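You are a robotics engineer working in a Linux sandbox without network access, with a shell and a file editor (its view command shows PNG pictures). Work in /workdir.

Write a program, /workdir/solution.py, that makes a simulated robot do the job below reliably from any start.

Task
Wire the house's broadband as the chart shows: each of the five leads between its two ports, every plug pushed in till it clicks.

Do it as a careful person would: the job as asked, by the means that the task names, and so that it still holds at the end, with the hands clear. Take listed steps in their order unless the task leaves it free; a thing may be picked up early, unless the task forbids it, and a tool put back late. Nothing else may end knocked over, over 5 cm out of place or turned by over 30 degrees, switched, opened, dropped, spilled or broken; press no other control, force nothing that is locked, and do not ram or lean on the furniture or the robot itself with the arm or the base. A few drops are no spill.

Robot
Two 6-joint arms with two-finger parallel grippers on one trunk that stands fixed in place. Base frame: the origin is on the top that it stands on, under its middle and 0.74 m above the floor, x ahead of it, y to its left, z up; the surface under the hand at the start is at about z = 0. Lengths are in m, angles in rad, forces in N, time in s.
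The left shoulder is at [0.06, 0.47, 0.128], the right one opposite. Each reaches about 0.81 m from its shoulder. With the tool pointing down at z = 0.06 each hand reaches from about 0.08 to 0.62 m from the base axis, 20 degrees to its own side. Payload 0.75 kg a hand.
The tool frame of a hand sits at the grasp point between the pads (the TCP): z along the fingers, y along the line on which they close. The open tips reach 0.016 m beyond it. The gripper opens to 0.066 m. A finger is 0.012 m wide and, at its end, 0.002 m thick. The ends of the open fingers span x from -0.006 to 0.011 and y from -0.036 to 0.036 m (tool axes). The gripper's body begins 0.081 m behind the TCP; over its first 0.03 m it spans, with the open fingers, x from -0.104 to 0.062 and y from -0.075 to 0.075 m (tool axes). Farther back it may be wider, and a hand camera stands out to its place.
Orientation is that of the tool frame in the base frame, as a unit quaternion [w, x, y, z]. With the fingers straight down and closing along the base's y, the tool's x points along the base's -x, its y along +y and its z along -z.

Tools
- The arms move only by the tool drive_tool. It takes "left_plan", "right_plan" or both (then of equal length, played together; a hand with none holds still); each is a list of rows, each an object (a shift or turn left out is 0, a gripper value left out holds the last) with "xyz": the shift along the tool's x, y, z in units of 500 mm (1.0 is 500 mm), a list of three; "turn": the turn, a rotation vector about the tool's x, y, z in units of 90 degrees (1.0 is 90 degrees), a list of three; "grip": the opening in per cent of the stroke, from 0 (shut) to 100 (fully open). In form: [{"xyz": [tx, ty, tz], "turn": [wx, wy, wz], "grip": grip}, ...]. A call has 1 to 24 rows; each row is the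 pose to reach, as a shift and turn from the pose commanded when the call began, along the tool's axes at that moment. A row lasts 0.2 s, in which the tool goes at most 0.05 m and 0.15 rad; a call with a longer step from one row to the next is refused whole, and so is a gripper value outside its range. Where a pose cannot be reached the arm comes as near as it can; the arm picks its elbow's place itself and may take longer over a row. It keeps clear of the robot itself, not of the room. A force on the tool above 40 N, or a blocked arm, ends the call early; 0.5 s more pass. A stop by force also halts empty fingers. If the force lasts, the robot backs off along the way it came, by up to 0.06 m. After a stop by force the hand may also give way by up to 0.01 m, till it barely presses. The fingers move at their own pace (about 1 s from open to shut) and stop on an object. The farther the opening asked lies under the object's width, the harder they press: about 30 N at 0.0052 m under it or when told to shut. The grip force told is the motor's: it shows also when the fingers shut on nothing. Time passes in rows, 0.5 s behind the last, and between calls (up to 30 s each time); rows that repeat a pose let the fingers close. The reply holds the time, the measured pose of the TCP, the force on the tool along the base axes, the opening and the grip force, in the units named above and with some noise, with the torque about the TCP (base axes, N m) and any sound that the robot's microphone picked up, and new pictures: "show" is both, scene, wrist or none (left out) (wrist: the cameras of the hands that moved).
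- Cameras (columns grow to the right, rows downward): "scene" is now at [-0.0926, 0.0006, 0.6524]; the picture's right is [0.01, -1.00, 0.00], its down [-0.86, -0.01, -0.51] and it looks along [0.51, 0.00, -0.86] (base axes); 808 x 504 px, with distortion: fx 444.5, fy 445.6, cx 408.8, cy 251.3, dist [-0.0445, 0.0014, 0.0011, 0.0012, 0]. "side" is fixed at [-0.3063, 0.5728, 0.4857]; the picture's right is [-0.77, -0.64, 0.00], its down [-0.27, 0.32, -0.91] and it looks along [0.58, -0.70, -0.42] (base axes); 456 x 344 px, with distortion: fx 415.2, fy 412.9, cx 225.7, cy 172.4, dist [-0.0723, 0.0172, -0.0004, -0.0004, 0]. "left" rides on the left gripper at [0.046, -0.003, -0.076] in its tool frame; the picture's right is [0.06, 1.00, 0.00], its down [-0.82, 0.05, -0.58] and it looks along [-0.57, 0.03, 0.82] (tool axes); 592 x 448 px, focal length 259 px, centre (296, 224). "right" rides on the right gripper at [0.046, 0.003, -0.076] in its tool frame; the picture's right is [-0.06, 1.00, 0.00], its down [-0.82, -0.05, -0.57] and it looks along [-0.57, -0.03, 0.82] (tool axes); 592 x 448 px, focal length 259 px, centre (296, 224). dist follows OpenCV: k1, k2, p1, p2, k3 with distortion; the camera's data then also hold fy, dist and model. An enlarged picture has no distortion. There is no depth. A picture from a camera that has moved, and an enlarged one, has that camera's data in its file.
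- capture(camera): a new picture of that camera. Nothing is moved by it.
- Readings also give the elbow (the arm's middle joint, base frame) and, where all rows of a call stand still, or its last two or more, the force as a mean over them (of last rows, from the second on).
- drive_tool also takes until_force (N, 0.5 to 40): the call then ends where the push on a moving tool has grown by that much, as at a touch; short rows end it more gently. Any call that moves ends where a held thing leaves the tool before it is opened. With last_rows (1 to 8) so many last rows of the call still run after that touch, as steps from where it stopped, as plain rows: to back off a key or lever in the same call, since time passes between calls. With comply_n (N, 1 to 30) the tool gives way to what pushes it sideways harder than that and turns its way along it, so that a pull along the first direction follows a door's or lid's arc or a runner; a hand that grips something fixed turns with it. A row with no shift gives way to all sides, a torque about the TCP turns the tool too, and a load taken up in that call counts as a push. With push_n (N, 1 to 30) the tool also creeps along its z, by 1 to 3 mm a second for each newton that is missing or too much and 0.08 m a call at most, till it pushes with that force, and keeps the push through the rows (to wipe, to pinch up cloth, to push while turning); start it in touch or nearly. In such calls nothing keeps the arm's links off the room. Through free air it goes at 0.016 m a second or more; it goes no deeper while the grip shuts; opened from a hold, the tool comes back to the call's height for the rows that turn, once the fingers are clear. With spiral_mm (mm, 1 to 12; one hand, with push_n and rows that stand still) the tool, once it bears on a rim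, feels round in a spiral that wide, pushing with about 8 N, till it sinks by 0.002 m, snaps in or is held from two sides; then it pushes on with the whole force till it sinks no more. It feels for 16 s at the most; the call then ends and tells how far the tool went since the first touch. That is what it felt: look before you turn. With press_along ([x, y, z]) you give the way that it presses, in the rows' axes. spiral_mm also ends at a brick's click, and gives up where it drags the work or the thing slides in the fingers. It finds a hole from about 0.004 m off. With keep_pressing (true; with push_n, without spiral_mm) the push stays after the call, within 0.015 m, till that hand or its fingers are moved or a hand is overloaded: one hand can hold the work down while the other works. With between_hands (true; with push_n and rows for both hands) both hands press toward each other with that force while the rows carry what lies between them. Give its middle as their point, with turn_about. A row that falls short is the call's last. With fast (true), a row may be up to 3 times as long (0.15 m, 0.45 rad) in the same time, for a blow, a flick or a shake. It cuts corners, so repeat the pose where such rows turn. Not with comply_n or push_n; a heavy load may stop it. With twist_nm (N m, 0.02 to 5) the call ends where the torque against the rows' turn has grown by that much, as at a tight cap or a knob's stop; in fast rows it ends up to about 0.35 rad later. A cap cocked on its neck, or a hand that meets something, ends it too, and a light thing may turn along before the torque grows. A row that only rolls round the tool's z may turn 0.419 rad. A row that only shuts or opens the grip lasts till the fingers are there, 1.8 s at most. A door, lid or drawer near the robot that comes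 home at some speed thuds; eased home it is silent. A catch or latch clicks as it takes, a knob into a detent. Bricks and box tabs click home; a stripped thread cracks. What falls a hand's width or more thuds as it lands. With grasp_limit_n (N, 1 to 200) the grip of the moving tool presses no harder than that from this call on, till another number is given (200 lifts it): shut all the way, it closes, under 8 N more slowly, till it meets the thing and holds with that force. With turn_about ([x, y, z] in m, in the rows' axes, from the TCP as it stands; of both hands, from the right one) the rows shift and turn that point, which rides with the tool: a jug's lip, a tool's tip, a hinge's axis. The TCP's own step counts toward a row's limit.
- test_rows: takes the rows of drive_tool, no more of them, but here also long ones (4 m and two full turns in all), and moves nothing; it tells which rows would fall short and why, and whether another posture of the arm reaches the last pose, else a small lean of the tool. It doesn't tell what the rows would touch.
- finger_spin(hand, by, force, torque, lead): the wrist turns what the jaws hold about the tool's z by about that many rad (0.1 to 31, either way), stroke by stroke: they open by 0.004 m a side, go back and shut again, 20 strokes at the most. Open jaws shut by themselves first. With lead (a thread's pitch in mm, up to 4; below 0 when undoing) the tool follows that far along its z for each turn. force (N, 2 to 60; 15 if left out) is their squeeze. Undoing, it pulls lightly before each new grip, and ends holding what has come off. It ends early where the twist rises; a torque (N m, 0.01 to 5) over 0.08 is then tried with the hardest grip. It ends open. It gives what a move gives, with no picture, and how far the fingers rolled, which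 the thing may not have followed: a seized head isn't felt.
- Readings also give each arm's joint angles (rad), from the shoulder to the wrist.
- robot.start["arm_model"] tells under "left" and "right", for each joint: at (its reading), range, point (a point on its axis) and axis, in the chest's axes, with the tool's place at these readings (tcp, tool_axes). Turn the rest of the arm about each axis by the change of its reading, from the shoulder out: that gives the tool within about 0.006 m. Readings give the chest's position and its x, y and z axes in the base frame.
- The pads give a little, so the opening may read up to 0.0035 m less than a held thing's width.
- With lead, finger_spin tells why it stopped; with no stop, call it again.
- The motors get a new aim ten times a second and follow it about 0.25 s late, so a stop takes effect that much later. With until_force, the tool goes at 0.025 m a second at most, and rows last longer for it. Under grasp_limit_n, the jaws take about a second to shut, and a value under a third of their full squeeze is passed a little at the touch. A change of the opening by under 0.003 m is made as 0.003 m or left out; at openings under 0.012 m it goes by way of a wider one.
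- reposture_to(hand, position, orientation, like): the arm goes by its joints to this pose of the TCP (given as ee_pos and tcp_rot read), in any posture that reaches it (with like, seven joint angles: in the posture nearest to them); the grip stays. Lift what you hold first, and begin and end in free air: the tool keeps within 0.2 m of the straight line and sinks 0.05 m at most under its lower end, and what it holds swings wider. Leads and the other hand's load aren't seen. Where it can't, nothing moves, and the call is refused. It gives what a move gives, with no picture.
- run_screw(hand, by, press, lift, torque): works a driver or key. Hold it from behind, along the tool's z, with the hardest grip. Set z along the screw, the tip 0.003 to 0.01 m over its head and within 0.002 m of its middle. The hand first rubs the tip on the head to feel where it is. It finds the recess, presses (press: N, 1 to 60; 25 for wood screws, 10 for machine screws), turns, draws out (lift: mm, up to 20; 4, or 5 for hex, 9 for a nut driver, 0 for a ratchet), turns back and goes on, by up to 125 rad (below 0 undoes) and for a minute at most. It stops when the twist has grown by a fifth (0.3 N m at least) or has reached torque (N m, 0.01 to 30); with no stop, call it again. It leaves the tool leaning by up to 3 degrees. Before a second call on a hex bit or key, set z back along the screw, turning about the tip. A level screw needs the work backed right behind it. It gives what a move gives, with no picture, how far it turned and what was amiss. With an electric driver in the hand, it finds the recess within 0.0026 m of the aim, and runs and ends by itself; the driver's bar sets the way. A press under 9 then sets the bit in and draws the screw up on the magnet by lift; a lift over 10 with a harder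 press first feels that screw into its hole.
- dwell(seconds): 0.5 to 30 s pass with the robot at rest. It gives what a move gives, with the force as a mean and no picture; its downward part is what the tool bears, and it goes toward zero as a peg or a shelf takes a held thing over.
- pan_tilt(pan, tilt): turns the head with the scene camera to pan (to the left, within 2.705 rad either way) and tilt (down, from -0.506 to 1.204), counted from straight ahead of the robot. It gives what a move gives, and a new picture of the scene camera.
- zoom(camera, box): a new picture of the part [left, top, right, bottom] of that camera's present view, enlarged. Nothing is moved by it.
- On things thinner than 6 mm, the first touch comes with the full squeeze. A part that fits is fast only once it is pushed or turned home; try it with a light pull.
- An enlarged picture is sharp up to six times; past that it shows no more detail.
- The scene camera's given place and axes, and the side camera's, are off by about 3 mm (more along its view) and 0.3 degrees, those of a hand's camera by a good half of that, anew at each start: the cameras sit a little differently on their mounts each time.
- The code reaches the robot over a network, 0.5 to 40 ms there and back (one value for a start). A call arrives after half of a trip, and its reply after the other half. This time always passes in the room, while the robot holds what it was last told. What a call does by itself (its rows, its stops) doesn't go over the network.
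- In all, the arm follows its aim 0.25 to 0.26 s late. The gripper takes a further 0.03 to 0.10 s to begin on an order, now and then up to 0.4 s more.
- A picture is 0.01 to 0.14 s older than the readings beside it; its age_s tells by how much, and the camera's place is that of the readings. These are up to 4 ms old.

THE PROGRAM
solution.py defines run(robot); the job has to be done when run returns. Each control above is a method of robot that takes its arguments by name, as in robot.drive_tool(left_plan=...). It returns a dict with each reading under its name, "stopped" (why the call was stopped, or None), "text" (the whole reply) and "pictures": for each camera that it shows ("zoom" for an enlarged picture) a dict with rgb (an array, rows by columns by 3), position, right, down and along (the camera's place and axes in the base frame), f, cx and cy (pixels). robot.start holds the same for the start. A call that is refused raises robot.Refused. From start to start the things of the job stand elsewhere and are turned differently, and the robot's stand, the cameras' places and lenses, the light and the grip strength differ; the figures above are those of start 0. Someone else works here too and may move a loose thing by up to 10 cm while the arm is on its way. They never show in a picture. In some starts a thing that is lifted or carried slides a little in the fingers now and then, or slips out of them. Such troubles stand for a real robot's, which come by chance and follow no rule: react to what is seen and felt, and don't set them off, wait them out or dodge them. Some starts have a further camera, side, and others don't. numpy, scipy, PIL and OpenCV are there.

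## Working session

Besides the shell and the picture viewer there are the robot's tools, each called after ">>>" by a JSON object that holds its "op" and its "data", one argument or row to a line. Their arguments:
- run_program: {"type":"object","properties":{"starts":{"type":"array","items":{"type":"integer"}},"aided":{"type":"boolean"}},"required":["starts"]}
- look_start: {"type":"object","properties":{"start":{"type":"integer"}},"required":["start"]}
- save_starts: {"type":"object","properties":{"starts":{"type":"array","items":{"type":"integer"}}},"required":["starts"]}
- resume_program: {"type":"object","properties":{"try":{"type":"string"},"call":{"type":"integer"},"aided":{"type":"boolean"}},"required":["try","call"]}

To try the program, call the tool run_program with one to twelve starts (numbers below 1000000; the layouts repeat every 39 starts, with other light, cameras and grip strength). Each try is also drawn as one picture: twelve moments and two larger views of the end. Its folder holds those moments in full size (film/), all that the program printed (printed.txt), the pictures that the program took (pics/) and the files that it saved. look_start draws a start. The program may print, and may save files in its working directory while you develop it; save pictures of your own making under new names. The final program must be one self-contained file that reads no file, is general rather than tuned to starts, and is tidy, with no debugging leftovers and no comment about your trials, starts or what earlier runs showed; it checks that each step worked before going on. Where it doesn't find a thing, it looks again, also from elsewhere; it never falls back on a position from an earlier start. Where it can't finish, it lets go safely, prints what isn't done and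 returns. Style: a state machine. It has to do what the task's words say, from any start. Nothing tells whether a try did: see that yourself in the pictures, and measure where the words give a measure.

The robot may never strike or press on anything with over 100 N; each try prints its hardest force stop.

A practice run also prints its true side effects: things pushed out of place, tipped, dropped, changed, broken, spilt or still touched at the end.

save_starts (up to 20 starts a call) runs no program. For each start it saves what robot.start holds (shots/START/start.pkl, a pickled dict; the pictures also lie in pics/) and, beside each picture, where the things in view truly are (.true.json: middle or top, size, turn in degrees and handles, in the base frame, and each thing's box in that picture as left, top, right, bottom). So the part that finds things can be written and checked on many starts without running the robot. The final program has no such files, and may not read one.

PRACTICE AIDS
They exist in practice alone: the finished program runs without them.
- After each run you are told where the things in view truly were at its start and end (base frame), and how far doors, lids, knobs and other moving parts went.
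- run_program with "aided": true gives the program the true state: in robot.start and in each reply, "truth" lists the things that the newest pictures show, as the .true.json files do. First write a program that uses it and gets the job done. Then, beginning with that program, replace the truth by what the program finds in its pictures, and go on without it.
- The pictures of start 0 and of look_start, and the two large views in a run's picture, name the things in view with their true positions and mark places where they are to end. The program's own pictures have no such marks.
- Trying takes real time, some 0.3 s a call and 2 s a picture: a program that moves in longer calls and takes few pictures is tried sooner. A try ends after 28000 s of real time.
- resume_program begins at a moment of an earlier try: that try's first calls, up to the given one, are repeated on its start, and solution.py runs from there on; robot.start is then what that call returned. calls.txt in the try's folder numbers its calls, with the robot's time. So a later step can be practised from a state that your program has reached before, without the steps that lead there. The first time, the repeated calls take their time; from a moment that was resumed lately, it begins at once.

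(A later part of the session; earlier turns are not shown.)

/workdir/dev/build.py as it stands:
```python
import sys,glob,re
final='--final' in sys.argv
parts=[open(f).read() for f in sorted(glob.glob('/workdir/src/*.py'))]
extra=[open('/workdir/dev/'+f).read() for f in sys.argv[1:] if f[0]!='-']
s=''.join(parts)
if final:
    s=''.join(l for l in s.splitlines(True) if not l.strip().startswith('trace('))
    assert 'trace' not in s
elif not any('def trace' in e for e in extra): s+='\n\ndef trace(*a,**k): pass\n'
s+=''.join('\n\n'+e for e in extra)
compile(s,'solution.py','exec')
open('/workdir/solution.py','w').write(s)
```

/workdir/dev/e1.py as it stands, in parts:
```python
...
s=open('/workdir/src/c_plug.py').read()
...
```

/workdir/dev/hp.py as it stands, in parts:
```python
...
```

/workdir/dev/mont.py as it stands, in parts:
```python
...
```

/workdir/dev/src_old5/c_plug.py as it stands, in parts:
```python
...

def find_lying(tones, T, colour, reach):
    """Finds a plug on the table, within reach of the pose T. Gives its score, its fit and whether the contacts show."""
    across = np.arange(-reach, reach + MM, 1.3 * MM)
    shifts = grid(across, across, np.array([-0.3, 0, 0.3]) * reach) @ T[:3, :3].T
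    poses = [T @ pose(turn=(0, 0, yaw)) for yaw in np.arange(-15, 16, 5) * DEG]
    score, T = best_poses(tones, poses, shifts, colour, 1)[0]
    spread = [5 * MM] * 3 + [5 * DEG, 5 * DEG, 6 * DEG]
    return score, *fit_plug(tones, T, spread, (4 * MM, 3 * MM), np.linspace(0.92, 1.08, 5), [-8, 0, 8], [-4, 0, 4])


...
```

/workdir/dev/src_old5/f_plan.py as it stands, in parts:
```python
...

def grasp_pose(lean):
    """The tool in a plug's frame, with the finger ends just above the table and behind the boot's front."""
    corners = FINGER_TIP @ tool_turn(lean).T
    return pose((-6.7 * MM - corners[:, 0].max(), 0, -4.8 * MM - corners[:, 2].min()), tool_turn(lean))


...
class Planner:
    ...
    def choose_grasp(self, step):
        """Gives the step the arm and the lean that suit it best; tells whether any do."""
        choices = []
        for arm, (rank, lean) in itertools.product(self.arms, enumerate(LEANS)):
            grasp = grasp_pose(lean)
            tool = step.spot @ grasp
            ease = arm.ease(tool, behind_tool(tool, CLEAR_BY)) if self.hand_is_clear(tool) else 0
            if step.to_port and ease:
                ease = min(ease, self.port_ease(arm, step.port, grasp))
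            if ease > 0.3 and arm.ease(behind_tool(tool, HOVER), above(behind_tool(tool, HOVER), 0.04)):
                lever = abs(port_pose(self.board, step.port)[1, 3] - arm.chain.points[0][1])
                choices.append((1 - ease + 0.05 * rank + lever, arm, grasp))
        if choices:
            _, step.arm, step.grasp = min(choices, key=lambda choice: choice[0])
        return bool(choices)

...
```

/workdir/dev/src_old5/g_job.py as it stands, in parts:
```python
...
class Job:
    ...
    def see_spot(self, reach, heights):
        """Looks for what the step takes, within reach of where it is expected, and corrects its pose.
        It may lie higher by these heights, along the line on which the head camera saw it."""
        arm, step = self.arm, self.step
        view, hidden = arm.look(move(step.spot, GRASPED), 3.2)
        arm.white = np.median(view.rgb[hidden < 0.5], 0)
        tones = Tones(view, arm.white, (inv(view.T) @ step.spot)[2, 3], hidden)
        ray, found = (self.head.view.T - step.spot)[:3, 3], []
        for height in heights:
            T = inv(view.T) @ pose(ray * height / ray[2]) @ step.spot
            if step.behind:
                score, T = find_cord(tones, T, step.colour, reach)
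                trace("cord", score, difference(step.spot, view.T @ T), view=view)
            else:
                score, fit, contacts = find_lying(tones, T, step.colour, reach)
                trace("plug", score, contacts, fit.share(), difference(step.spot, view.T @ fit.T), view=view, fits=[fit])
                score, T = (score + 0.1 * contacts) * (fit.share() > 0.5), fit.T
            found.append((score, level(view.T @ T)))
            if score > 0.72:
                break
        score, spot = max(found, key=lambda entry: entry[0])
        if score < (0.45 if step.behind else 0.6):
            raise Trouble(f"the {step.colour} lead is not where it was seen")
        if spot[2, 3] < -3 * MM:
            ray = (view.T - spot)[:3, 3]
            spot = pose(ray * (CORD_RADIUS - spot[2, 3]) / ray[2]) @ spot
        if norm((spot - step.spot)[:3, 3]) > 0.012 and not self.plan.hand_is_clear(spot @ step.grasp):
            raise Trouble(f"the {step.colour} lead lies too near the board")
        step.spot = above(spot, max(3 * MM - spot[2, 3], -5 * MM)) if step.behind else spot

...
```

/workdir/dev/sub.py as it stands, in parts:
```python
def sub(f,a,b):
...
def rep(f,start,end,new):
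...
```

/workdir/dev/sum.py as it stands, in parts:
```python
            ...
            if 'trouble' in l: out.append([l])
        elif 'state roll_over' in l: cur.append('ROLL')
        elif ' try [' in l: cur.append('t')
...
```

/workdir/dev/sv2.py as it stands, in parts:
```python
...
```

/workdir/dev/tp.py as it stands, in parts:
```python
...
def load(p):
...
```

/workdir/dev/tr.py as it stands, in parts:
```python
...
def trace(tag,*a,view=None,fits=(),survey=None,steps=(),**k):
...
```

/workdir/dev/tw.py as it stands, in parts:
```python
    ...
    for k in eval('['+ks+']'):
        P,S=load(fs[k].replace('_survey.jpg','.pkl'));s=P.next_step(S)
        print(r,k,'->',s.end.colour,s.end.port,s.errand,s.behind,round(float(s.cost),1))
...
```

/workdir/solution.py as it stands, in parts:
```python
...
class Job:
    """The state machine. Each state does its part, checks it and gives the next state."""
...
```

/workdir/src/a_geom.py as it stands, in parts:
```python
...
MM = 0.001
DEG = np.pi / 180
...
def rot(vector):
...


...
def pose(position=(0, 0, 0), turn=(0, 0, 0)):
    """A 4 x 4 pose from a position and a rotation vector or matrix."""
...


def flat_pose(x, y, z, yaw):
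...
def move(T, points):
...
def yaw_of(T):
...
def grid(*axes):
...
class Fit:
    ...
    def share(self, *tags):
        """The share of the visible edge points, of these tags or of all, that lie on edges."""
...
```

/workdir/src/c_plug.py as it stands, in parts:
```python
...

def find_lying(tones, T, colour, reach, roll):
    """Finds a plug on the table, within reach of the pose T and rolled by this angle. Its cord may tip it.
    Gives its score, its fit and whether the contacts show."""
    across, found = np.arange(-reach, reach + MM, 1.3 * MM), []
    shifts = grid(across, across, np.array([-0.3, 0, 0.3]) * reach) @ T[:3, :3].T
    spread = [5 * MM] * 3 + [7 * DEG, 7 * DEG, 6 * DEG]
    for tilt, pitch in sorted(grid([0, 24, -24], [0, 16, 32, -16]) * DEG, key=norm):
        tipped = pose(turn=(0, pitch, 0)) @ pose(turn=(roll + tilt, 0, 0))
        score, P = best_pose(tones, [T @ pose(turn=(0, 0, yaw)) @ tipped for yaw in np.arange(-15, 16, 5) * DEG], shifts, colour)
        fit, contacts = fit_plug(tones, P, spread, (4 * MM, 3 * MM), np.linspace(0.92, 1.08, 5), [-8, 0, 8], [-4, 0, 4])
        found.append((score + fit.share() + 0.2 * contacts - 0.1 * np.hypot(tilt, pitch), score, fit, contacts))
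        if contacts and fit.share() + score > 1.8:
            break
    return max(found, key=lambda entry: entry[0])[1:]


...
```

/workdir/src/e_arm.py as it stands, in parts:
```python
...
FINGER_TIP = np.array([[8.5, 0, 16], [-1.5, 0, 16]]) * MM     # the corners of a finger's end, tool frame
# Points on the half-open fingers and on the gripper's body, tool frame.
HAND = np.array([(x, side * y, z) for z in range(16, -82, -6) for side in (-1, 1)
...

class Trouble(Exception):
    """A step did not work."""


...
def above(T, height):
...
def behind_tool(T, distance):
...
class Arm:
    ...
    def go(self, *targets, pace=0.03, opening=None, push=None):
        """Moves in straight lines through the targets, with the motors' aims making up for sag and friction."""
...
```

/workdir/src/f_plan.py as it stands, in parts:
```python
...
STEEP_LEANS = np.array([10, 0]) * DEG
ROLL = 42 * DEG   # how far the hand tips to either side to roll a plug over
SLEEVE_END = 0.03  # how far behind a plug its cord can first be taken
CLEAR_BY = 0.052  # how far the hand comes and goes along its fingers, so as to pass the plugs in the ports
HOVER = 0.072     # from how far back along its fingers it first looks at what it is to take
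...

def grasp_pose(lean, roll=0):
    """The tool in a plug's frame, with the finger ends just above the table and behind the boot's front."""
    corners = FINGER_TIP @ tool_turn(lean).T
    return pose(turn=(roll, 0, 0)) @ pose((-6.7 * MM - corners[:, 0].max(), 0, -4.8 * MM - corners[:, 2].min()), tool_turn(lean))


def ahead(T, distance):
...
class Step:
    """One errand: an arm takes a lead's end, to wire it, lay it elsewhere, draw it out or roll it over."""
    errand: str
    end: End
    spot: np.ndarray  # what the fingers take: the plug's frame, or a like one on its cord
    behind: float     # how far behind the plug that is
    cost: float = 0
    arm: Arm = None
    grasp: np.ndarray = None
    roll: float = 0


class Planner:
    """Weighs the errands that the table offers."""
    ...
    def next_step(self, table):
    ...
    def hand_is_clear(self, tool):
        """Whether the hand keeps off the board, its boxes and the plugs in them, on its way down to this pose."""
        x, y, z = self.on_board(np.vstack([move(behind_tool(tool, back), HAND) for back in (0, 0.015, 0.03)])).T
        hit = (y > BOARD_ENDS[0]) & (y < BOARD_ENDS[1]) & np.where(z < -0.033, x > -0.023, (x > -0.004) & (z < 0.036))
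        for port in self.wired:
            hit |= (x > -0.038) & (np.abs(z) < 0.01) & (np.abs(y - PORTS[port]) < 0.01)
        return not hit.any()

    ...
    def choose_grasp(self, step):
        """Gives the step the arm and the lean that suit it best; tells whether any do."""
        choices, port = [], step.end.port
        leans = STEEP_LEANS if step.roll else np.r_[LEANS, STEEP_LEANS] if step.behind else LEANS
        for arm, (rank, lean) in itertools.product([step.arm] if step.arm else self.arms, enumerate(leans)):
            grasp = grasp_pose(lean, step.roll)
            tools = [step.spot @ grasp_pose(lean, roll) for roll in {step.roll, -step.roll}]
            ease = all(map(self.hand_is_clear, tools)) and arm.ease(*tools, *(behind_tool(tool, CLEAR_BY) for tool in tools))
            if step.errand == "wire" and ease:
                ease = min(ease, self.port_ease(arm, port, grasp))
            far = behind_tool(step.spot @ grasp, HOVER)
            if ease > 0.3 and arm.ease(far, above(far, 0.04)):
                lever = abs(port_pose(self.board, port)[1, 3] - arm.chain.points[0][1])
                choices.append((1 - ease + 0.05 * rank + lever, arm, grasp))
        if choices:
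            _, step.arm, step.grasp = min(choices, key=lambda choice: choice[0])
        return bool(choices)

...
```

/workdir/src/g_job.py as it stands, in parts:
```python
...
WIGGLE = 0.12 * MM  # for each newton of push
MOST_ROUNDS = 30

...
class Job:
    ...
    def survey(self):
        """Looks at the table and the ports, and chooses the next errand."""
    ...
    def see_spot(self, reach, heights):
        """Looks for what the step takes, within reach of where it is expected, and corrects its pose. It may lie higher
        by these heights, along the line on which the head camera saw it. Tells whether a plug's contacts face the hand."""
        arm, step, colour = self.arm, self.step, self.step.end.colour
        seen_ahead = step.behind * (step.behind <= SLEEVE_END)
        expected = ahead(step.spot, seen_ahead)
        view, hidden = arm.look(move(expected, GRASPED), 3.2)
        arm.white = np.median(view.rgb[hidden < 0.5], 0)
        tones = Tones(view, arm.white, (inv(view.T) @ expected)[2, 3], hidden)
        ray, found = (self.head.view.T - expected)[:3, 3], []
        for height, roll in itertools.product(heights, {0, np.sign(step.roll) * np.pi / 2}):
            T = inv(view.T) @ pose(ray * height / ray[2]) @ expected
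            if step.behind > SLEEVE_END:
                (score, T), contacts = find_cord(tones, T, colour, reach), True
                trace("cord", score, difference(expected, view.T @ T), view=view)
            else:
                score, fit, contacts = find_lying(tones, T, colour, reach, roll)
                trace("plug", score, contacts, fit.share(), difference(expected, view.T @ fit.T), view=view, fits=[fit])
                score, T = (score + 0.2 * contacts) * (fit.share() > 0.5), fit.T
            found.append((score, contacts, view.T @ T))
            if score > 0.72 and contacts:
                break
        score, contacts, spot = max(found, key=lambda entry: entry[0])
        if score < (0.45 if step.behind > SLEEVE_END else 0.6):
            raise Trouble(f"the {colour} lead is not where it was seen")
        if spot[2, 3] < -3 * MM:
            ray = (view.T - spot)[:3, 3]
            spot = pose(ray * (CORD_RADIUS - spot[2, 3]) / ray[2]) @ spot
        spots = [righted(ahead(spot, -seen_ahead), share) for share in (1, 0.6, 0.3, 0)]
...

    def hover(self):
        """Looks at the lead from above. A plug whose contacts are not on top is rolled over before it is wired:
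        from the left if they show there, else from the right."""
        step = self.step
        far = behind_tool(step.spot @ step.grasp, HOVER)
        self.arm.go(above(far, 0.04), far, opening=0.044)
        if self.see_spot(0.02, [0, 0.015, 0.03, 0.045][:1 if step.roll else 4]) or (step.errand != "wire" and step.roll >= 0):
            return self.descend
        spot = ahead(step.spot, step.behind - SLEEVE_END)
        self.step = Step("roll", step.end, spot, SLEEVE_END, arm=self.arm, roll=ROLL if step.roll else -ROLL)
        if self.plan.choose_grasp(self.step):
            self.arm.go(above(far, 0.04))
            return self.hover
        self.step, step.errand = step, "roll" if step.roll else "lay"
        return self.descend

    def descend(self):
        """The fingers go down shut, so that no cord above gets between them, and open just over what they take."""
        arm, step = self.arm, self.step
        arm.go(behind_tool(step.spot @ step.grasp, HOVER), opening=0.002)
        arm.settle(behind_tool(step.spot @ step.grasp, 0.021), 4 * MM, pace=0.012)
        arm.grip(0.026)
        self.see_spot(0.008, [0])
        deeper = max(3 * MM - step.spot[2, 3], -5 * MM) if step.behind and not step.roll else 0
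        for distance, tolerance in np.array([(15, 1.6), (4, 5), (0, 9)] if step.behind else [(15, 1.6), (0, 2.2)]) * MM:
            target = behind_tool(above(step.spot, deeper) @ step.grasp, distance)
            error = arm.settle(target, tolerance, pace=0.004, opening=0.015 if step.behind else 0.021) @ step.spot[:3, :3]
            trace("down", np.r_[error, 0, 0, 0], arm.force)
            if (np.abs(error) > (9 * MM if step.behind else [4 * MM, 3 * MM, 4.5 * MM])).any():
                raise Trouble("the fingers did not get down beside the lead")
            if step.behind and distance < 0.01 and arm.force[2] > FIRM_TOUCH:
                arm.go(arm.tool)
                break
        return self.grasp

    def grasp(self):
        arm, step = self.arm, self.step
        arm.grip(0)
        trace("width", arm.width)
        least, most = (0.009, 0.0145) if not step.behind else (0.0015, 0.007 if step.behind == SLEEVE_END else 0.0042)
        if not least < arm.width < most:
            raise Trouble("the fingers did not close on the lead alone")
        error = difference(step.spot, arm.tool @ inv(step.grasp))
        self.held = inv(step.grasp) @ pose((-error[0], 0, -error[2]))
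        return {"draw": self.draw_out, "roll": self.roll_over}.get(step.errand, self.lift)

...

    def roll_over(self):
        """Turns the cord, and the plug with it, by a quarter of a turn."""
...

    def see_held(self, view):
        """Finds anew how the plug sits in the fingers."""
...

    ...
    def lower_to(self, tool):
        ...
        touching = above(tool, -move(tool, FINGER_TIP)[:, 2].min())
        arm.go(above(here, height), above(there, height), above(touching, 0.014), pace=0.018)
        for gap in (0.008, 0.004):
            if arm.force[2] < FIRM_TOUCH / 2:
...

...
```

View /workdir/dev/v/m.png

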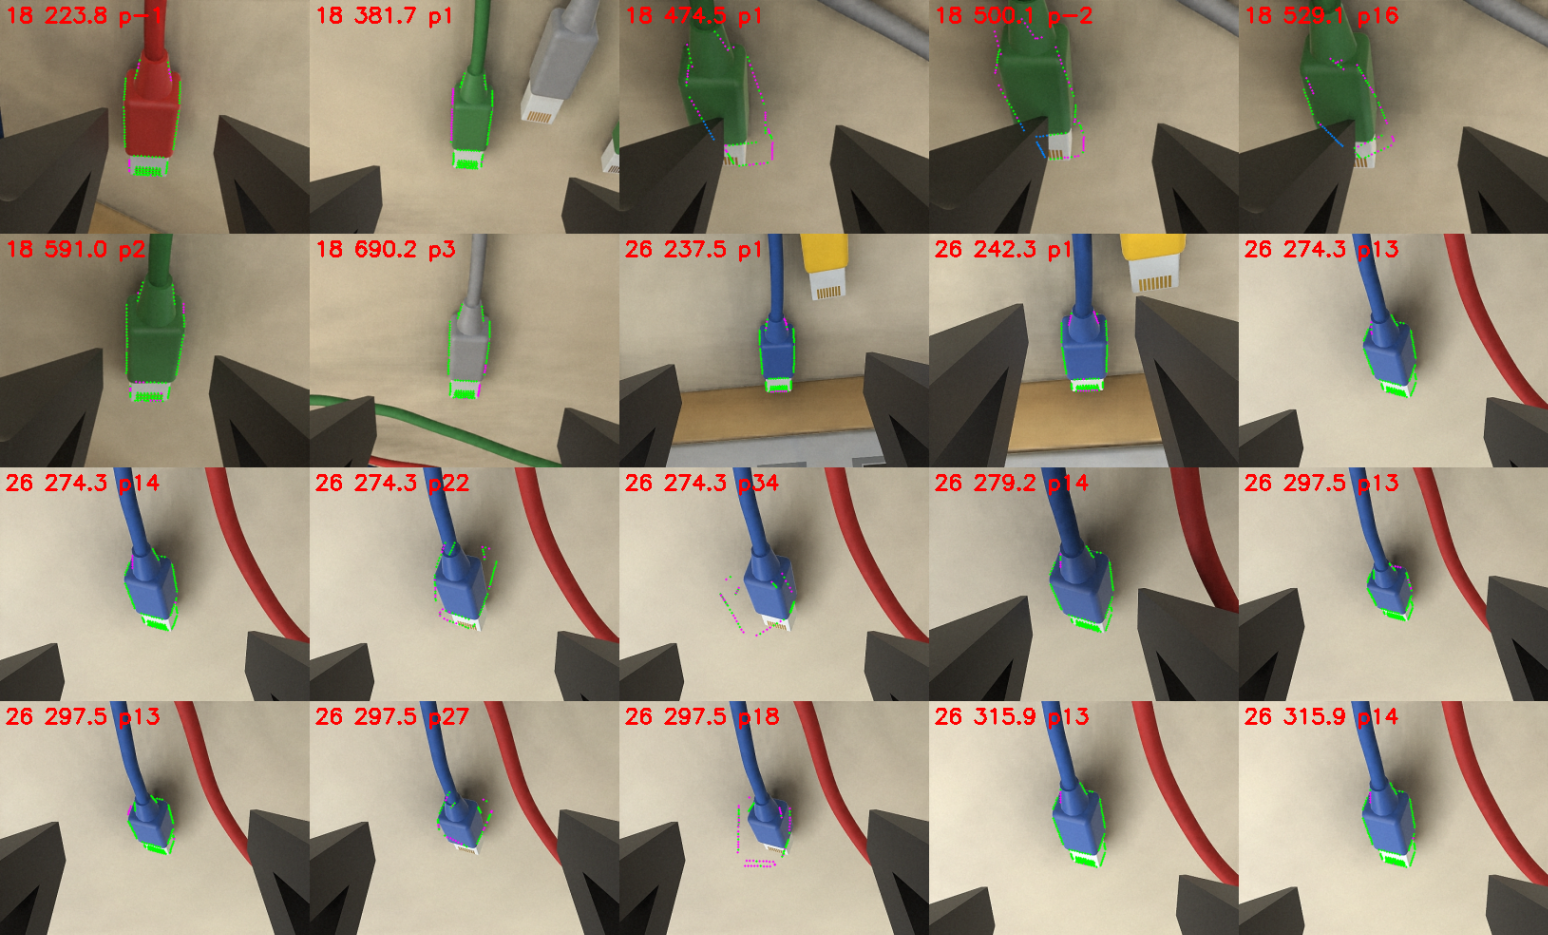

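```bash
cd /workdir/dev && python3 - <<'E'
from sub import *
sub('g','(score + 0.2 * contacts) * (fit.share() > 0.5), fit.T','((score + fit.share()) / 2 + 0.2 * contacts) * (fit.share() > 0.5), fit.T')
sub('g','if score > 0.72 and contacts:','if contacts and score > (0.72 if step.behind > SLEEVE_END else 0.95):')
rep('e','# Points on the half-open','class Trouble','''# Points on the gripper's body, and on it and the half-open fingers, tool frame.
BODY = grid(range(-104, 63, 15), range(-75, 76, 15), [-81]) * MM
HAND = np.r_[BODY, np.array([(x, side * y, z) for z in range(16, -82, -6) for side in (-1, 1)
                             for x in np.linspace(-4.3 + 0.17 * z, 10.1 - 0.1 * z, 3)
                             for y in np.linspace(13, 13 + np.interp(z, [-81, -30, 16], [45, 38, 2]), 7)]) * MM]


''')
sub('p','''        return not hit.any()''','''        return not hit.any() and move(tool, BODY)[:, 2].min() > 0.01''')
sub('p','keeps off the board, its boxes','keeps off the table, the board, its boxes')
E
cd ..; for r in 050_start21 050_start24 050_start26 046_start7; do echo $r; grep -E " step | plug [0-9.]+ False 0\.[789]| width " runs/$r/log.txt | grep -B1 -A1 " False 0\.[789]" | grep -E "step|width" | head -8 | tr '\n' ';' | tr -s ' '; echo; done; head -3 runs/050_start21/calls.txt
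```

```text
050_start21
340.4 step green ROOM 2 right False 0 ; 360.9 width 0.0128 ;381.8 step green LAN 1 right True 0 ; 399.5 width 0.0128 ;416.6 step green LAN 1 left False 0 ; 438.1 width 0.0128 ;458.3 step green ROOM 2 right False 0 ;483.8 step yellow LAN 4 right False 0 ;
050_start24
122.2 step yellow LAN 4 left False 0 ;147.1 step red ROOM 4 left True 0 ;676.3 step yellow ROOM 3 right False 0 ; 692.3 width 0.013 ;710.4 step yellow ROOM 3 right False 0 ; 726.2 width 0.013 ;
050_start26
220.9 step blue ROOM 1 right False 0 ; 241.2 width 0.0129 ;
046_start7
1007.1 step red LAN 2 right False 0 ;1032.8 step red LAN 2 right False 0 ;
1 0.8 s reposture_to
2 3.7 s drive_tool
3 4.4 s reposture_to
```

```bash
cd /workdir && awk '$2>=336 && $2<=342' runs/050_start21/calls.txt; awk '$2>=672 && $2<=678' runs/050_start24/calls.txt; awk '$2>=905 && $2<=912' runs/052_start24/calls.txt; python3 dev/build.py tr.py rs2.py
```

```text
197 336.9 s drive_tool
198 340.4 s drive_tool
199 340.4 s zoom
200 340.4 s zoom
409 673.2 s drive_tool
410 676.3 s drive_tool
411 676.4 s zoom
412 676.4 s zoom
532 907.5 s drive_tool
533 910.4 s drive_tool
534 910.4 s zoom
535 910.5 s zoom
```

>>> {"op": "resume_program", "data": {
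  "try": "050_start21",
  "call": 198
}}

```text
start 21: the program ran to its end; ended at 361 s after 21 calls; force stops 0; side effects: none; picture: runs/053_start21/film.png
truly, at the start (base frame, m): grey lead middle [0.285, 0.267, 0.003]; grey plug middle [0.376, 0.359, 0.006], turned -61.0 degrees; grey plug middle [0.411, 0.297, 0.006], turned -61.0 degrees; blue lead middle [0.235, -0.154, 0.003]; blue plug middle [0.36, -0.123, 0.006], turned -92.0 degrees; blue plug middle [0.357, -0.195, 0.006], turned -92.0 degrees; green lead middle [0.266, 0.118, 0.004]; green plug middle [0.386, 0.172, 0.006], turned -81.0 degrees; green plug middle [0.392, 0.102, 0.007], turned -79.0 degrees; yellow lead middle [0.226, -0.282, 0.003]; yellow plug middle [0.354, -0.261, 0.006], turned -97.0 degrees; yellow plug middle [0.345, -0.333, 0.006], turned -97.0 degrees; red lead middle [0.314, 0.022, 0.004]; red plug middle [0.44, -0.007, 0.006], turned -119.0 degrees; red plug middle [0.406, -0.07, 0.006], turned -120.0 degrees; wiring chart middle [0.696, 0.006, 0.173], turned -91.0 degrees
truly, at the end (base frame, m): grey lead middle [0.354, 0.182, 0.028]; grey plug middle [0.474, 0.235, 0.054], turned -90.0 degrees; grey plug middle [0.474, 0.134, 0.054], turned -90.0 degrees; blue lead middle [0.272, -0.157, 0.006]; blue plug middle [0.235, -0.112, 0.012], turned -94.0 degrees; blue plug middle [0.39, -0.21, 0.006], turned -93.0 degrees; green lead middle [0.33, -0.064, 0.011]; green plug middle [0.387, 0.034, 0.006], turned 159.0 degrees; green plug middle [0.402, 0.039, 0.02], turned 150.0 degrees; yellow lead middle [0.226, -0.282, 0.003]; yellow plug middle [0.354, -0.261, 0.006], turned -97.0 degrees; yellow plug middle [0.345, -0.333, 0.006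], turned -97.0 degrees; red lead middle [0.373, -0.094, 0.033]; red plug middle [0.474, 0.054, 0.054], turned -88.0 degrees; red plug middle [0.473, -0.237, 0.054], turned -92.0 degrees
calibrate: the left hand did not see the ports
Not done: the grey lead is not in LINE.
Not done: the grey lead is not in WAN.
Not done: the blue lead is not in ROOM 1.
Not done: the blue lead is not in LAN 3.
Not done: the green lead is not in LAN 1.
Not done: the green lead is not in ROOM 2.
Not done: the yellow lead is not in ROOM 3.
Not done: the yellow lead is not in LAN 4.
Not done: the red lead is not in ROOM 4.
Not done: the red lead is not in LAN 2.
```

```bash
cd /workdir && ls runs | tail -1 && python3 dev/sum.py 053 1
```

```text
053_start21
start21 0 of 1 | 361.4 trouble calibrate the left hand did not see the ports =
```

```bash
cd /workdir && cat >> dev/rs2.py <<'E'
_sp=sight_ports
def sight_ports(view,hidden,camera,board,ports,spread):
    fit=_sp(view,hidden,camera,board,ports,spread)
    if len(ports)>1:
        trace('calshare',fit.share(),fit.agree.sum());fit.agree=fit.visible.copy()
    return fit
E
python3 dev/build.py tr.py rs2.py
```

```text
(no output)
```

>>> {"op": "resume_program", "data": {
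  "try": "050_start21",
  "call": 198
}}

```text
start 21: the program ran to its end; ended at 755 s after 216 calls; force stops 0; side effects: none; picture: runs/054_start21/film.png
truly, at the start (base frame, m): grey lead middle [0.285, 0.267, 0.003]; grey plug middle [0.376, 0.359, 0.006], turned -61.0 degrees; grey plug middle [0.411, 0.297, 0.006], turned -61.0 degrees; blue lead middle [0.235, -0.154, 0.003]; blue plug middle [0.36, -0.123, 0.006], turned -92.0 degrees; blue plug middle [0.357, -0.195, 0.006], turned -92.0 degrees; green lead middle [0.266, 0.118, 0.004]; green plug middle [0.386, 0.172, 0.006], turned -81.0 degrees; green plug middle [0.392, 0.102, 0.007], turned -79.0 degrees; yellow lead middle [0.226, -0.282, 0.003]; yellow plug middle [0.354, -0.261, 0.006], turned -97.0 degrees; yellow plug middle [0.345, -0.333, 0.006], turned -97.0 degrees; red lead middle [0.314, 0.022, 0.004]; red plug middle [0.44, -0.007, 0.006], turned -119.0 degrees; red plug middle [0.406, -0.07, 0.006], turned -120.0 degrees; wiring chart middle [0.696, 0.006, 0.173], turned -91.0 degrees
truly, at the end (base frame, m): grey lead middle [0.354, 0.182, 0.028]; grey plug middle [0.474, 0.235, 0.054], turned -90.0 degrees; grey plug middle [0.474, 0.134, 0.054], turned -90.0 degrees; blue lead middle [0.345, -0.19, 0.012]; blue plug middle [0.269, -0.12, 0.011], turned -102.0 degrees; blue plug middle [0.463, -0.279, 0.006], turned -107.0 degrees; green lead middle [0.352, -0.088, 0.01]; green plug middle [0.455, -0.092, 0.009], turned 100.0 degrees; green plug middle [0.444, 0.042, 0.008], turned 127.0 degrees; yellow lead middle [0.226, -0.282, 0.003]; yellow plug middle [0.354, -0.261, 0.006], turned -97.0 degrees; yellow plug middle [0.345, -0.333,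 0.006], turned -97.0 degrees; red lead middle [0.376, -0.095, 0.029]; red plug middle [0.474, 0.054, 0.054], turned -88.0 degrees; red plug middle [0.473, -0.237, 0.054], turned -92.0 degrees
lay_down: the right arm does not reach that far
grasp: the fingers did not close on the lead alone
lay_down: the right arm does not reach that far
hover: the hand cannot get at the green lead
survey: too many tries
Not done: the blue lead is not in LAN 3.
Not done: the blue lead is not in ROOM 1.
Not done: the green lead is not in ROOM 2.
Not done: the green lead is not in LAN 1.
Not done: the yellow lead is not in LAN 4.
Not done: the yellow lead is not in ROOM 3.
```

```bash
cd /workdir && python3 dev/sum.py 054 1; grep -E "calshare|calibrated" runs/054_start21/log.txt runs/050_start21/log.txt; python3 dev/sv2.py 054 21:0,1,2,3,4,5,6,7,8
```

```text
start21 0 of 10 | 365:blu>R1r=!lay_down:far 410:blu>R1r=!grasp:alone 449:blu>R1r*lay45=!lay_down:far 489:gre>R2r*draw105= 518:gre>R2r= 562:gre>R2r= 603:gre>R2r= 642:gre>R2r= 683:gre>L1r*lay0= 731:gre>L1l=!hover:lead!survey:tries
runs/054_start21/log.txt:   353.0 calshare 0.766 268 
runs/054_start21/log.txt:   353.0 calibrated left [-9.3 -7.2 -0.3 1.9 0.0 -1.3] s002
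runs/054_start21/log.txt:   361.3 calshare 0.853 238 
runs/054_start21/log.txt:   361.3 calibrated right [0.7 -9.8 -0.7 2.2 0.7 -1.6] s004
runs/050_start21/log.txt:   13.8 calibrated left [-10.0 -7.2 0.4 1.8 0.3 -1.4] s002
runs/050_start21/log.txt:   22.2 calibrated right [0.0 -8.9 0.4 2.2 0.9 -1.6] s004
```

View /workdir/dev/v/m.png

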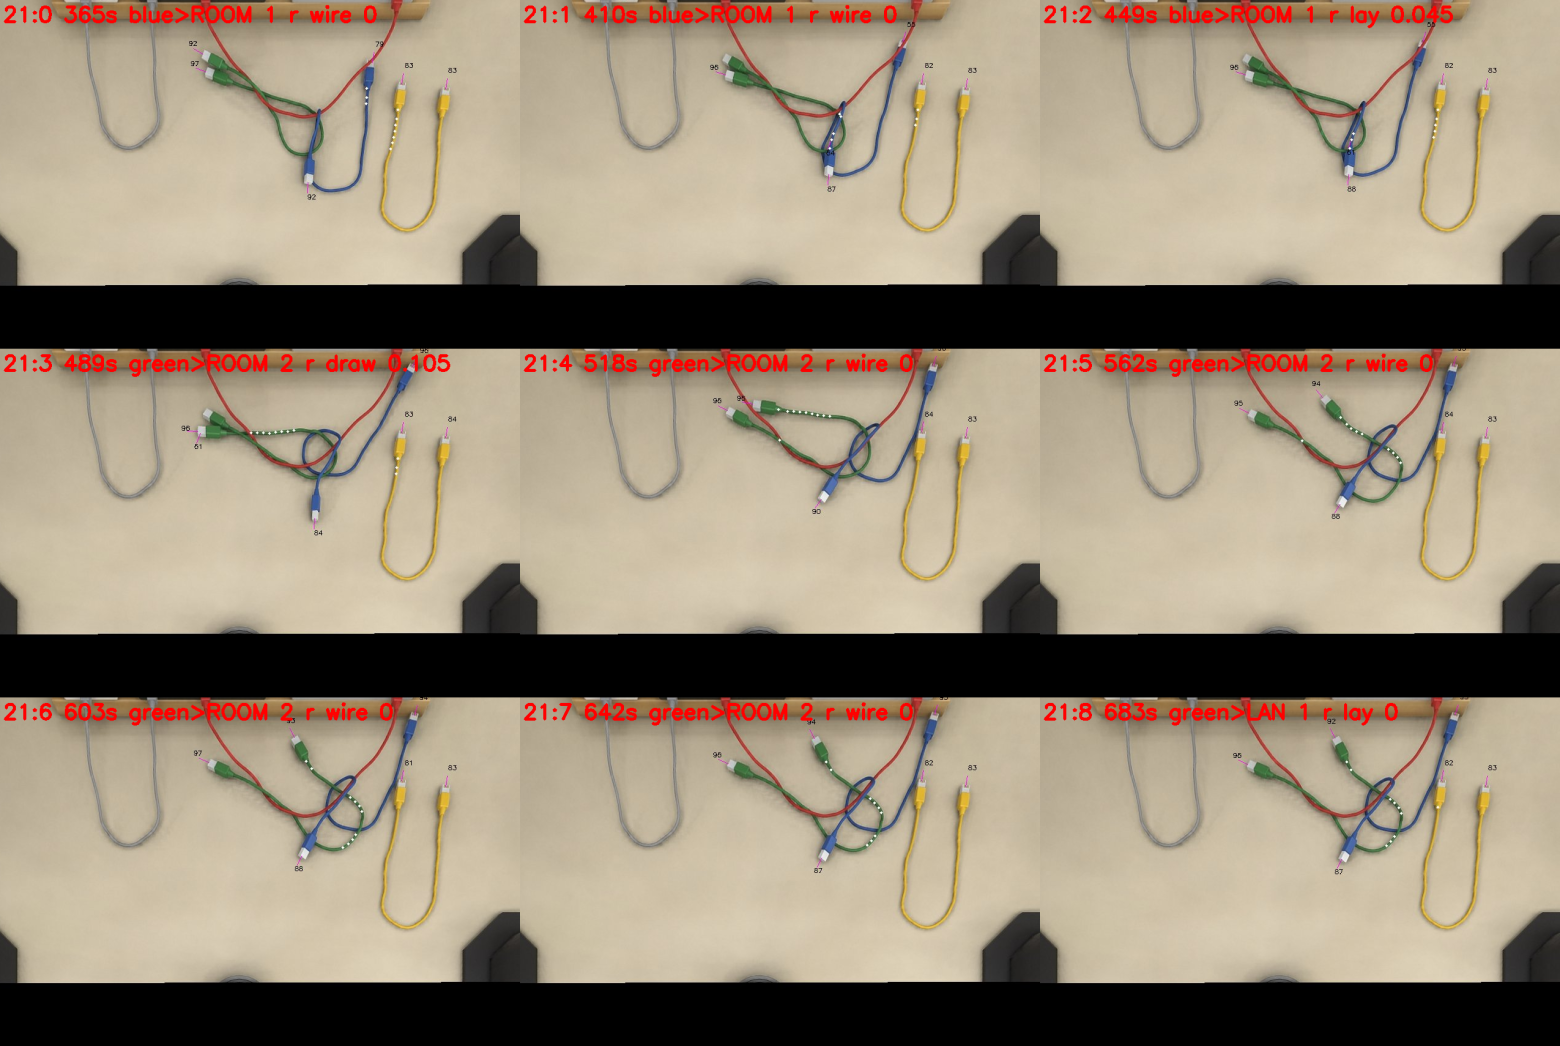

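```bash
cd /workdir && awk '$1+0>=365 && $1+0<=402' runs/054_start21/log.txt | cut -c1-170 | grep -v "^ *[0-9.]* survey"; cd dev; cat > tro.py <<'E'
from tp import *
fs=sorted(glob.glob(f'/workdir/runs/{sys.argv[1]}/*survey.jpg'))
P,S=load(fs[0].replace('_survey.jpg','.pkl'));s=P.next_step(S)
for yaw in (-40,0,40):
    print('yaw',yaw)
    for x in (-.08,-.11,-.14,-.18,-.22,-.26):
        row=''
        for y in np.arange(.35,-.36,-.035):
            T=flat_pose(P.board[0,3]+x,y,.006,yaw*DEG);c=''
            for a in P.arms:
                if P.choose_grasp(Step('roll',s.end,ahead(T,-SLEEVE_END),SLEEVE_END,arm=a,roll=-ROLL)): c+=a.side[0]
            row+={'':'.','lr':'B'}.get(c,c)
        print('  ',x,row)
E
python3 tro.py 054_start21
```

```text
      376.3 go r moved [722 1129 -731 354 6 -2440] err [-0 2 -2 -0 4 2] lead [0 -7 3 -0 -5 -5] tcp [-0 -0 -0] q [ 0.85  0.52  1.4   0.39  1.6  -2.28]
   376.3 plug 0.965 False 1 [-0.3 -4.5 1.9 -22.0 -0.9 -1.9] s006
   376.3 plug 0.928 False 1 [-1.3 -4.5 2.9 -21.1 -0.2 -1.7] s007
   376.3 plug 0.24 False 0.276 [-3.5 -3.5 22.5 -0.0 -17.8 -5.8] s008
   376.3 plug 0.0221 False 0.103 [2.9 -3.3 39.9 0.5 -15.9 0.0] s009
376.3 state descend 
      382.8 go r moved [1 -8 -5 9 -11 27] err [1 -6 -1 -1 -1 2] lead [-1 -27 -14 7 -1 0] tcp [0 1 3] q [ 0.86  0.52  1.4   0.4   1.59 -2.25]
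      384.7 go r moved [45 21 138 19 -153 -25] err [2 -2 4 0 -1 1] lead [1 -2 -2 6 -1 -4] tcp [-1 -0 0] q [ 0.9   0.54  1.54  0.42  1.44 -2.28]
   385.8 plug 0.955 False 1 [0.4 3.5 1.6 -21.3 -0.7 -0.2] s010
      387.8 go r moved [-1 -8 24 1 -13 -0] err [0 -2 0 -2 4 6] lead [1 -30 1 6 -5 -9] tcp [-0 -1 1] q [ 0.9   0.53  1.56  0.42  1.42 -2.28]
   387.8 down [0.2 0.6 0.9 0.0 0.0 0.0] [ 4.2  4.6 -1.9] 
      389.5 go r moved [13 15 30 9 -46 -6] err [0 2 -1 1 2 7] lead [2 -7 3 5 -4 -9] tcp [-1 -0 -1] q [ 0.91  0.54  1.59  0.43  1.37 -2.28]
   389.5 down [0.5 0.1 -0.5 0.0 0.0 0.0] [-0.1  1.1  1.7] 
389.5 state grasp 
   390.4 width 0.013 
390.4 state lift 
      393.4 go r moved [-46 -68 -175 -23 239 57] err [1 1 -3 1 0 -1] lead [-1 -34 -12 4 4 4] tcp [0 1 0] q [ 0.87  0.48  1.42  0.41  1.61 -2.23]
393.4 state lay_down 
   393.4 lay [ 0.22 -0.13  0.02] 0.082 
393.4 trouble lay_down the right arm does not reach that far 
393.4 state put_back 
   393.4 lay [ 0.24 -0.12  0.02] 0.082 
      396.2 go r moved [42 48 168 23 -219 -45] err [-4 1 -0 -0 0 5] lead [4 -6 2 6 -2 -7] tcp [1 -1 -1] q [ 0.91  0.52  1.59  0.43  1.39 -2.28]
      397.5 go r moved [2 13 2 -1 -10 -7] err [-2 4 -3 -2 5 4] lead [5 -9 5 7 -6 -6] tcp [1 -1 -1] q [ 0.91  0.54  1.59  0.43  1.38 -2.28]
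      398.7 go r moved [0 6 1 1 -7 -4] err [-2 2 -4 -1 6 4] lead [4 -7 6 6 -8 -7] tcp [1 -0 0] q [ 0.91  0.54  1.59  0.43  1.38 -2.29]
398.7 state let_go 
399.6 state withdraw Traceback (most recent call last):
  File "/workdir/dev/tro.py", line 1, in <module>
    from tp import *
  File "/workdir/dev/tp.py", line 22, in <module>
    if s and not s.to_port:
                 ^^^^^^^^^
AttributeError: 'Step' object has no attribute 'to_port'
```

```bash
cd /workdir/dev && sed -i '/^if __name__/,$d' tp.py && python3 - <<'E'
from sub import *
sub('g','''        arm.go(above(here, height), above(there, height), above(touching, 0.014), pace=0.018)
''','''        turn = yaw_of(there @ self.held) - yaw_of(here @ self.held)  # the wrist turns by way of straight ahead
        halfway = pose((here + there)[:3, 3] / 2, rot((0, 0, turn / 2)) @ here[:3, :3])
        arm.go(*(above(T, height) for T in (here, halfway, there)), above(touching, 0.014), pace=0.018)
''')
E
python3 tro.py 054_start21; python3 tro.py 052_start24
```

```text
yaw -40
   -0.08 lll..................
   -0.11 llll.................
   -0.14 lllll..l.............
   -0.18 llllllllllll.......rr
   -0.22 llllllllllll.........
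   -0.26 lllll.....l..........
yaw 0
   -0.08 .ll.l.l........rrrrr.
   -0.11 llllllll......rrrrrrr
   -0.14 llllllll......rrrrrrr
   -0.18 llllllll......rrrrrrr
   -0.22 llllllll......rrrrrrr
   -0.26 llllllll......rrrrrrr
yaw 40
   -0.08 ..................rrr
   -0.11 .................rrrr
   -0.14 l.........rrrr..rrrrr
   -0.18 lll.......rrrrrrrrrrr
   -0.22 .l........rrrrrrrrrrr
   -0.26 ................rrrrr
yaw -40
   -0.08 l....................
   -0.11 ll...................
   -0.14 llll.................
   -0.18 llll.................
   -0.22 lll..................
   -0.26 .....................
yaw 0
   -0.08 llllllll......rrrrrrr
   -0.11 llllllll......rrrrrrr
   -0.14 ..llllll......rrrrr..
   -0.18 ....llll......rrr....
   -0.22 .....................
   -0.26 .....................
yaw 40
   -0.08 .................rrrr
   -0.11 ................rrrrr
   -0.14 .................rrrr
   -0.18 .................rrrr
   -0.22 .................rrrr
   -0.26 .....................
```

```bash
cd /workdir && cat > dev/x1.py <<'E'
_ns3=Planner.next_step;N=[0]
def _z(self,table):
    s=_ns3(self,table);N[0]+=1
    if N[0]<=3:
        for e in sorted([e for e in self.ends if e.colour=='yellow' and e.plug is not None],key=lambda e:e.plug[1,3]):
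            s=Step('roll',e,ahead(e.plug,-SLEEVE_END),SLEEVE_END,roll=-ROLL)
            if self.choose_grasp(s): return s
        return None
    return s
Planner.next_step=_z
def _h(self):
    step=self.step;far=behind_tool(step.spot@step.grasp,HOVER)
    self.arm.go(above(far,0.04),far,opening=0.044);self.see_spot(0.02,[0]);return self.descend
_h.__name__='hover';Job.hover=_h
MOST_ROUNDS=3
E
python3 dev/build.py tr.py x1.py
```

```text
(no output)
```

>>> {"op": "run_program", "data": {
  "starts": [8],
  "aided": true
}}

```text
start 8: the program ran to its end; ended at 119 s after 81 calls; force stops 0; side effects: none; picture: runs/055_start8/film.png
truly, at the start (base frame, m): grey lead middle [0.272, 0.223, 0.004]; grey plug middle [0.403, 0.255, 0.006], turned -88.0 degrees; grey plug middle [0.388, 0.19, 0.007], turned -86.0 degrees; blue lead middle [0.171, -0.058, 0.003]; blue plug middle [0.299, -0.042, 0.006], turned -99.0 degrees; blue plug middle [0.288, -0.113, 0.006], turned -99.0 degrees; green lead middle [0.278, 0.145, 0.004]; green plug middle [0.4, 0.12, 0.006], turned -117.0 degrees; green plug middle [0.383, 0.068, 0.006], turned -113.0 degrees; yellow lead middle [0.276, -0.255, 0.003]; yellow plug middle [0.398, -0.212, 0.006], turned -86.0 degrees; yellow plug middle [0.402, -0.284, 0.006], turned -87.0 degrees; red lead middle [0.281, -0.037, 0.004]; red plug middle [0.409, -0.016, 0.006], turned -96.0 degrees; red plug middle [0.401, -0.088, 0.006], turned -96.0 degrees; wiring chart middle [0.697, -0.036, 0.173], turned -89.0 degrees
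truly, at the end (base frame, m): grey lead middle [0.272, 0.223, 0.004]; grey plug middle [0.403, 0.255, 0.006], turned -88.0 degrees; grey plug middle [0.388, 0.19, 0.007], turned -86.0 degrees; blue lead middle [0.171, -0.058, 0.003]; blue plug middle [0.299, -0.042, 0.006], turned -99.0 degrees; blue plug middle [0.288, -0.113, 0.006], turned -99.0 degrees; green lead middle [0.278, 0.145, 0.004]; green plug middle [0.4, 0.12, 0.006], turned -117.0 degrees; green plug middle [0.383, 0.068, 0.006], turned -113.0 degrees; yellow lead middle [0.273, -0.255, 0.003]; yellow plug middle [0.398, -0.212, 0.006], turned -86.0 degrees; yellow plug middle [0.396, -0.282, 0.006], turned -84.0 degrees; red lead middle [0.281, -0.037, 0.004]; red plug middle [0.409, -0.016, 0.006], turned -96.0 degrees; red plug middle [0.401, -0.088, 0.006], turned -96.0 degrees
grasp: the fingers did not close on the lead alone
grasp: the fingers did not close on the lead alone
survey: too many tries
Not done: the grey lead is not in LINE.
Not done: the grey lead is not in WAN.
Not done: the blue lead is not in LAN 3.
Not done: the blue lead is not in ROOM 1.
Not done: the green lead is not in ROOM 2.
Not done: the green lead is not in LAN 1.
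Not done: the yellow lead is not in ROOM 3.
Not done: the yellow lead is not in LAN 4.
Not done: the red lead is not in LAN 2.
Not done: the red lead is not in ROOM 4.
```

```bash
cd /workdir && python3 dev/sum.py 055 1; grep -E " (plug|down|width|trouble) " runs/055_start8/log.txt | cut -c1-150; python3 dev/hp.py 055_start8 0 200
```

```text
start8 0 of 3 | 28:yel>R3r*roll30=ROLL 62:yel>R3r*roll30=!grasp:alone 91:yel>R3r*roll30=!grasp:alone!survey:tries
   35.9 plug 0.951 True 0.993 [-2.3 1.8 0.4 0.2 1.3 3.7] s006
   40.3 plug 0.918 True 0.926 [0.0 -0.6 -0.2 0.4 1.3 -0.4] s007
   41.8 down [0.5 -0.2 -0.0 0.0 0.0 0.0] [-2.3 -2.5  2.8] 
   43.4 down [-0.6 1.2 1.0 0.0 0.0 0.0] [0.5 2.  5.5] 
   44.7 down [-1.4 4.4 3.4 0.0 0.0 0.0] [-1.2  5.8 13. ] 
   46.7 width 0.0027 
   69.4 plug 0.955 True 0.987 [-2.6 1.0 0.6 0.3 1.3 1.0] s009
   73.7 plug 0.888 True 0.919 [0.1 -0.3 -0.4 0.2 1.3 -0.4] s010
   75.3 down [0.4 -0.4 -0.6 0.0 0.0 0.0] [1.3 1.3 1.4] 
   76.8 down [-0.9 1.3 0.9 0.0 0.0 0.0] [-1.5  2.9  5.2] 
   78.1 down [-1.7 4.3 3.4 0.0 0.0 0.0] [-1.4  5.7 12.4] 
   80.4 width 0 
80.4 trouble grasp the fingers did not close on the lead alone 
   98.0 plug 0.942 True 0.993 [-1.6 0.7 0.7 0.2 0.9 -0.3] s012
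   102.4 plug 0.926 True 0.919 [-0.5 0.2 -0.3 0.2 1.2 -0.3] s013
   103.9 down [-0.7 -0.2 -0.7 0.0 0.0 0.0] [0.2 1.3 2.2] 
   105.5 down [-1.6 3.2 0.9 0.0 0.0 0.0] [-1.1  4.7  8.2] 
   106.8 down [-2.4 6.2 3.5 0.0 0.0 0.0] [-3.3  5.7 15.9] 
   108.8 width 0 
108.8 trouble grasp the fingers did not close on the lead alone 
119.5 trouble survey too many tries 
```

View /workdir/dev/v/m.png

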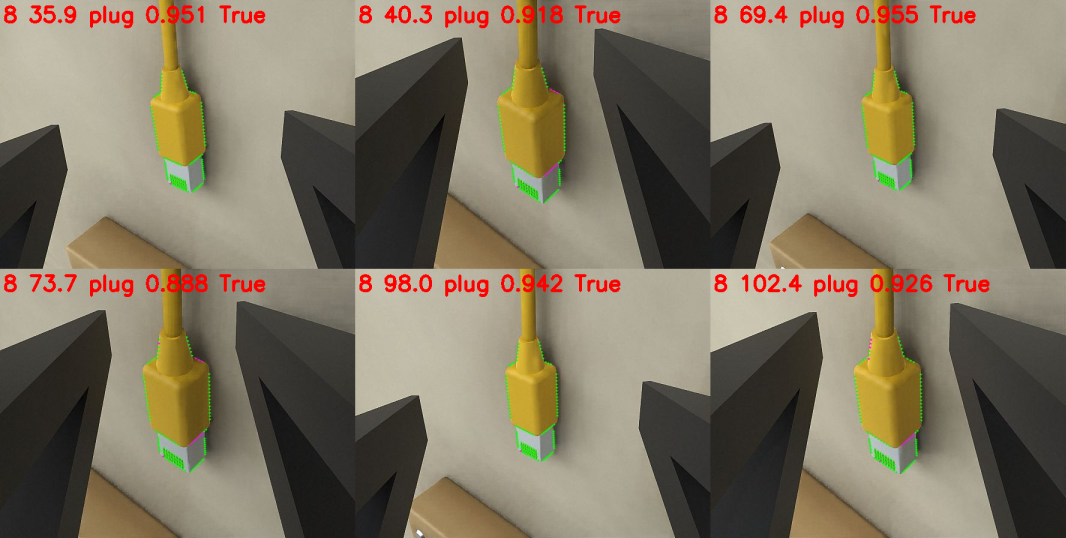

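```bash
cd /workdir/dev && python3 - <<'E'
from sub import *
sub('p','''ROLL = 42 * DEG   # how far the hand tips to either side to roll a plug over
''','')
sub('p','def grasp_pose(lean, roll=0):','def grasp_pose(lean):')
sub('p','return pose(turn=(roll, 0, 0)) @ pose((-6.7','return pose((-6.7')
sub('p','lay it elsewhere, draw it out or roll it over.','lay it elsewhere or draw it out from under others.')
sub('p','''    roll: float = 0
''','')
sub('p','STEEP_LEANS if step.roll else np.r_[','np.r_[')
sub('p','''            grasp = grasp_pose(lean, step.roll)
            tools = [step.spot @ grasp_pose(lean, roll) for roll in {step.roll, -step.roll}]
            ease = all(map(self.hand_is_clear, tools)) and arm.ease(*tools, *(behind_tool(tool, CLEAR_BY) for tool in tools))
''','''            grasp = grasp_pose(lean)
            tool = step.spot @ grasp
            ease = self.hand_is_clear(tool) and arm.ease(tool, behind_tool(tool, CLEAR_BY))
''')
sub('p','far = behind_tool(step.spot @ grasp, HOVER)','far = behind_tool(tool, HOVER)')
sub('c','def find_lying(tones, T, colour, reach, roll):','def find_lying(tones, T, colour, reach):')
sub('c','within reach of the pose T and rolled by this angle. Its cord may tip it.','within reach of the pose T; its cord may hold it tipped.')
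sub('c','for tilt, pitch in sorted','for roll, pitch in sorted')
sub('c','(roll + tilt, 0, 0)','(roll, 0, 0)')
sub('c','np.hypot(tilt, pitch)','np.hypot(roll, pitch)')
sub('g','for height, roll in itertools.product(heights, {0, np.sign(step.roll) * np.pi / 2}):','for height in heights:')
sub('g','find_lying(tones, T, colour, reach, roll)','find_lying(tones, T, colour, reach)')
rep('g','    def hover(self):','    def descend(self):','''    def hover(self):
        """Looks at the lead from above. A plug whose contacts are not on top is laid anew, for its cord to turn it back."""
        step = self.step
        far = behind_tool(step.spot @ step.grasp, HOVER)
        self.arm.go(above(far, 0.04), far, opening=0.044)
        if not self.see_spot(0.02, [0, 0.015, 0.03, 0.045]) and step.errand == "wire":
            step.errand = "lay"
            trace("overturned")
        return self.descend

''')
sub('g','if step.behind and not step.roll else 0','if step.behind else 0')
sub('g','''return {"draw": self.draw_out, "roll": self.roll_over}.get(step.errand, self.lift)''','''return self.draw_out if step.errand == "draw" else self.lift''')
rep('g','    def roll_over(self):','    def see_held(','')
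sub('/workdir/dev/sum.py',"'state roll_over' in l: cur.append('ROLL')","'overturned' in l: cur.append('OVER')")
E
cd ..; grep -n -i "roll" src/*.py; sed -i 's/^MOST_ROUNDS = 30/MOST_ROUNDS = 40/' src/g_job.py; python3 dev/build.py tr.py
```

```text
src/b_board.py:75:        total = sum(np.roll(holes, (round(np.sin(yaw) * y / MM), -round(np.cos(yaw) * y / MM)), (0, 1)) for y in PORT_Y)
src/c_plug.py:169:    for roll, pitch in sorted(grid([0, 24, -24], [0, 16, 32, -16]) * DEG, key=norm):
src/c_plug.py:170:        tipped = pose(turn=(0, pitch, 0)) @ pose(turn=(roll, 0, 0))
src/c_plug.py:173:        found.append((score + fit.share() + 0.2 * contacts - 0.1 * np.hypot(roll, pitch), score, fit, contacts))
src/e_arm.py:217:                                          orientation=np.roll(Rotation.from_matrix(aim[:3, :3]).as_quat(), 1).tolist()))
src/g_job.py:12:    """A plug's pose without its roll and with this share of its pitch, turned about the place where it is grasped."""
```

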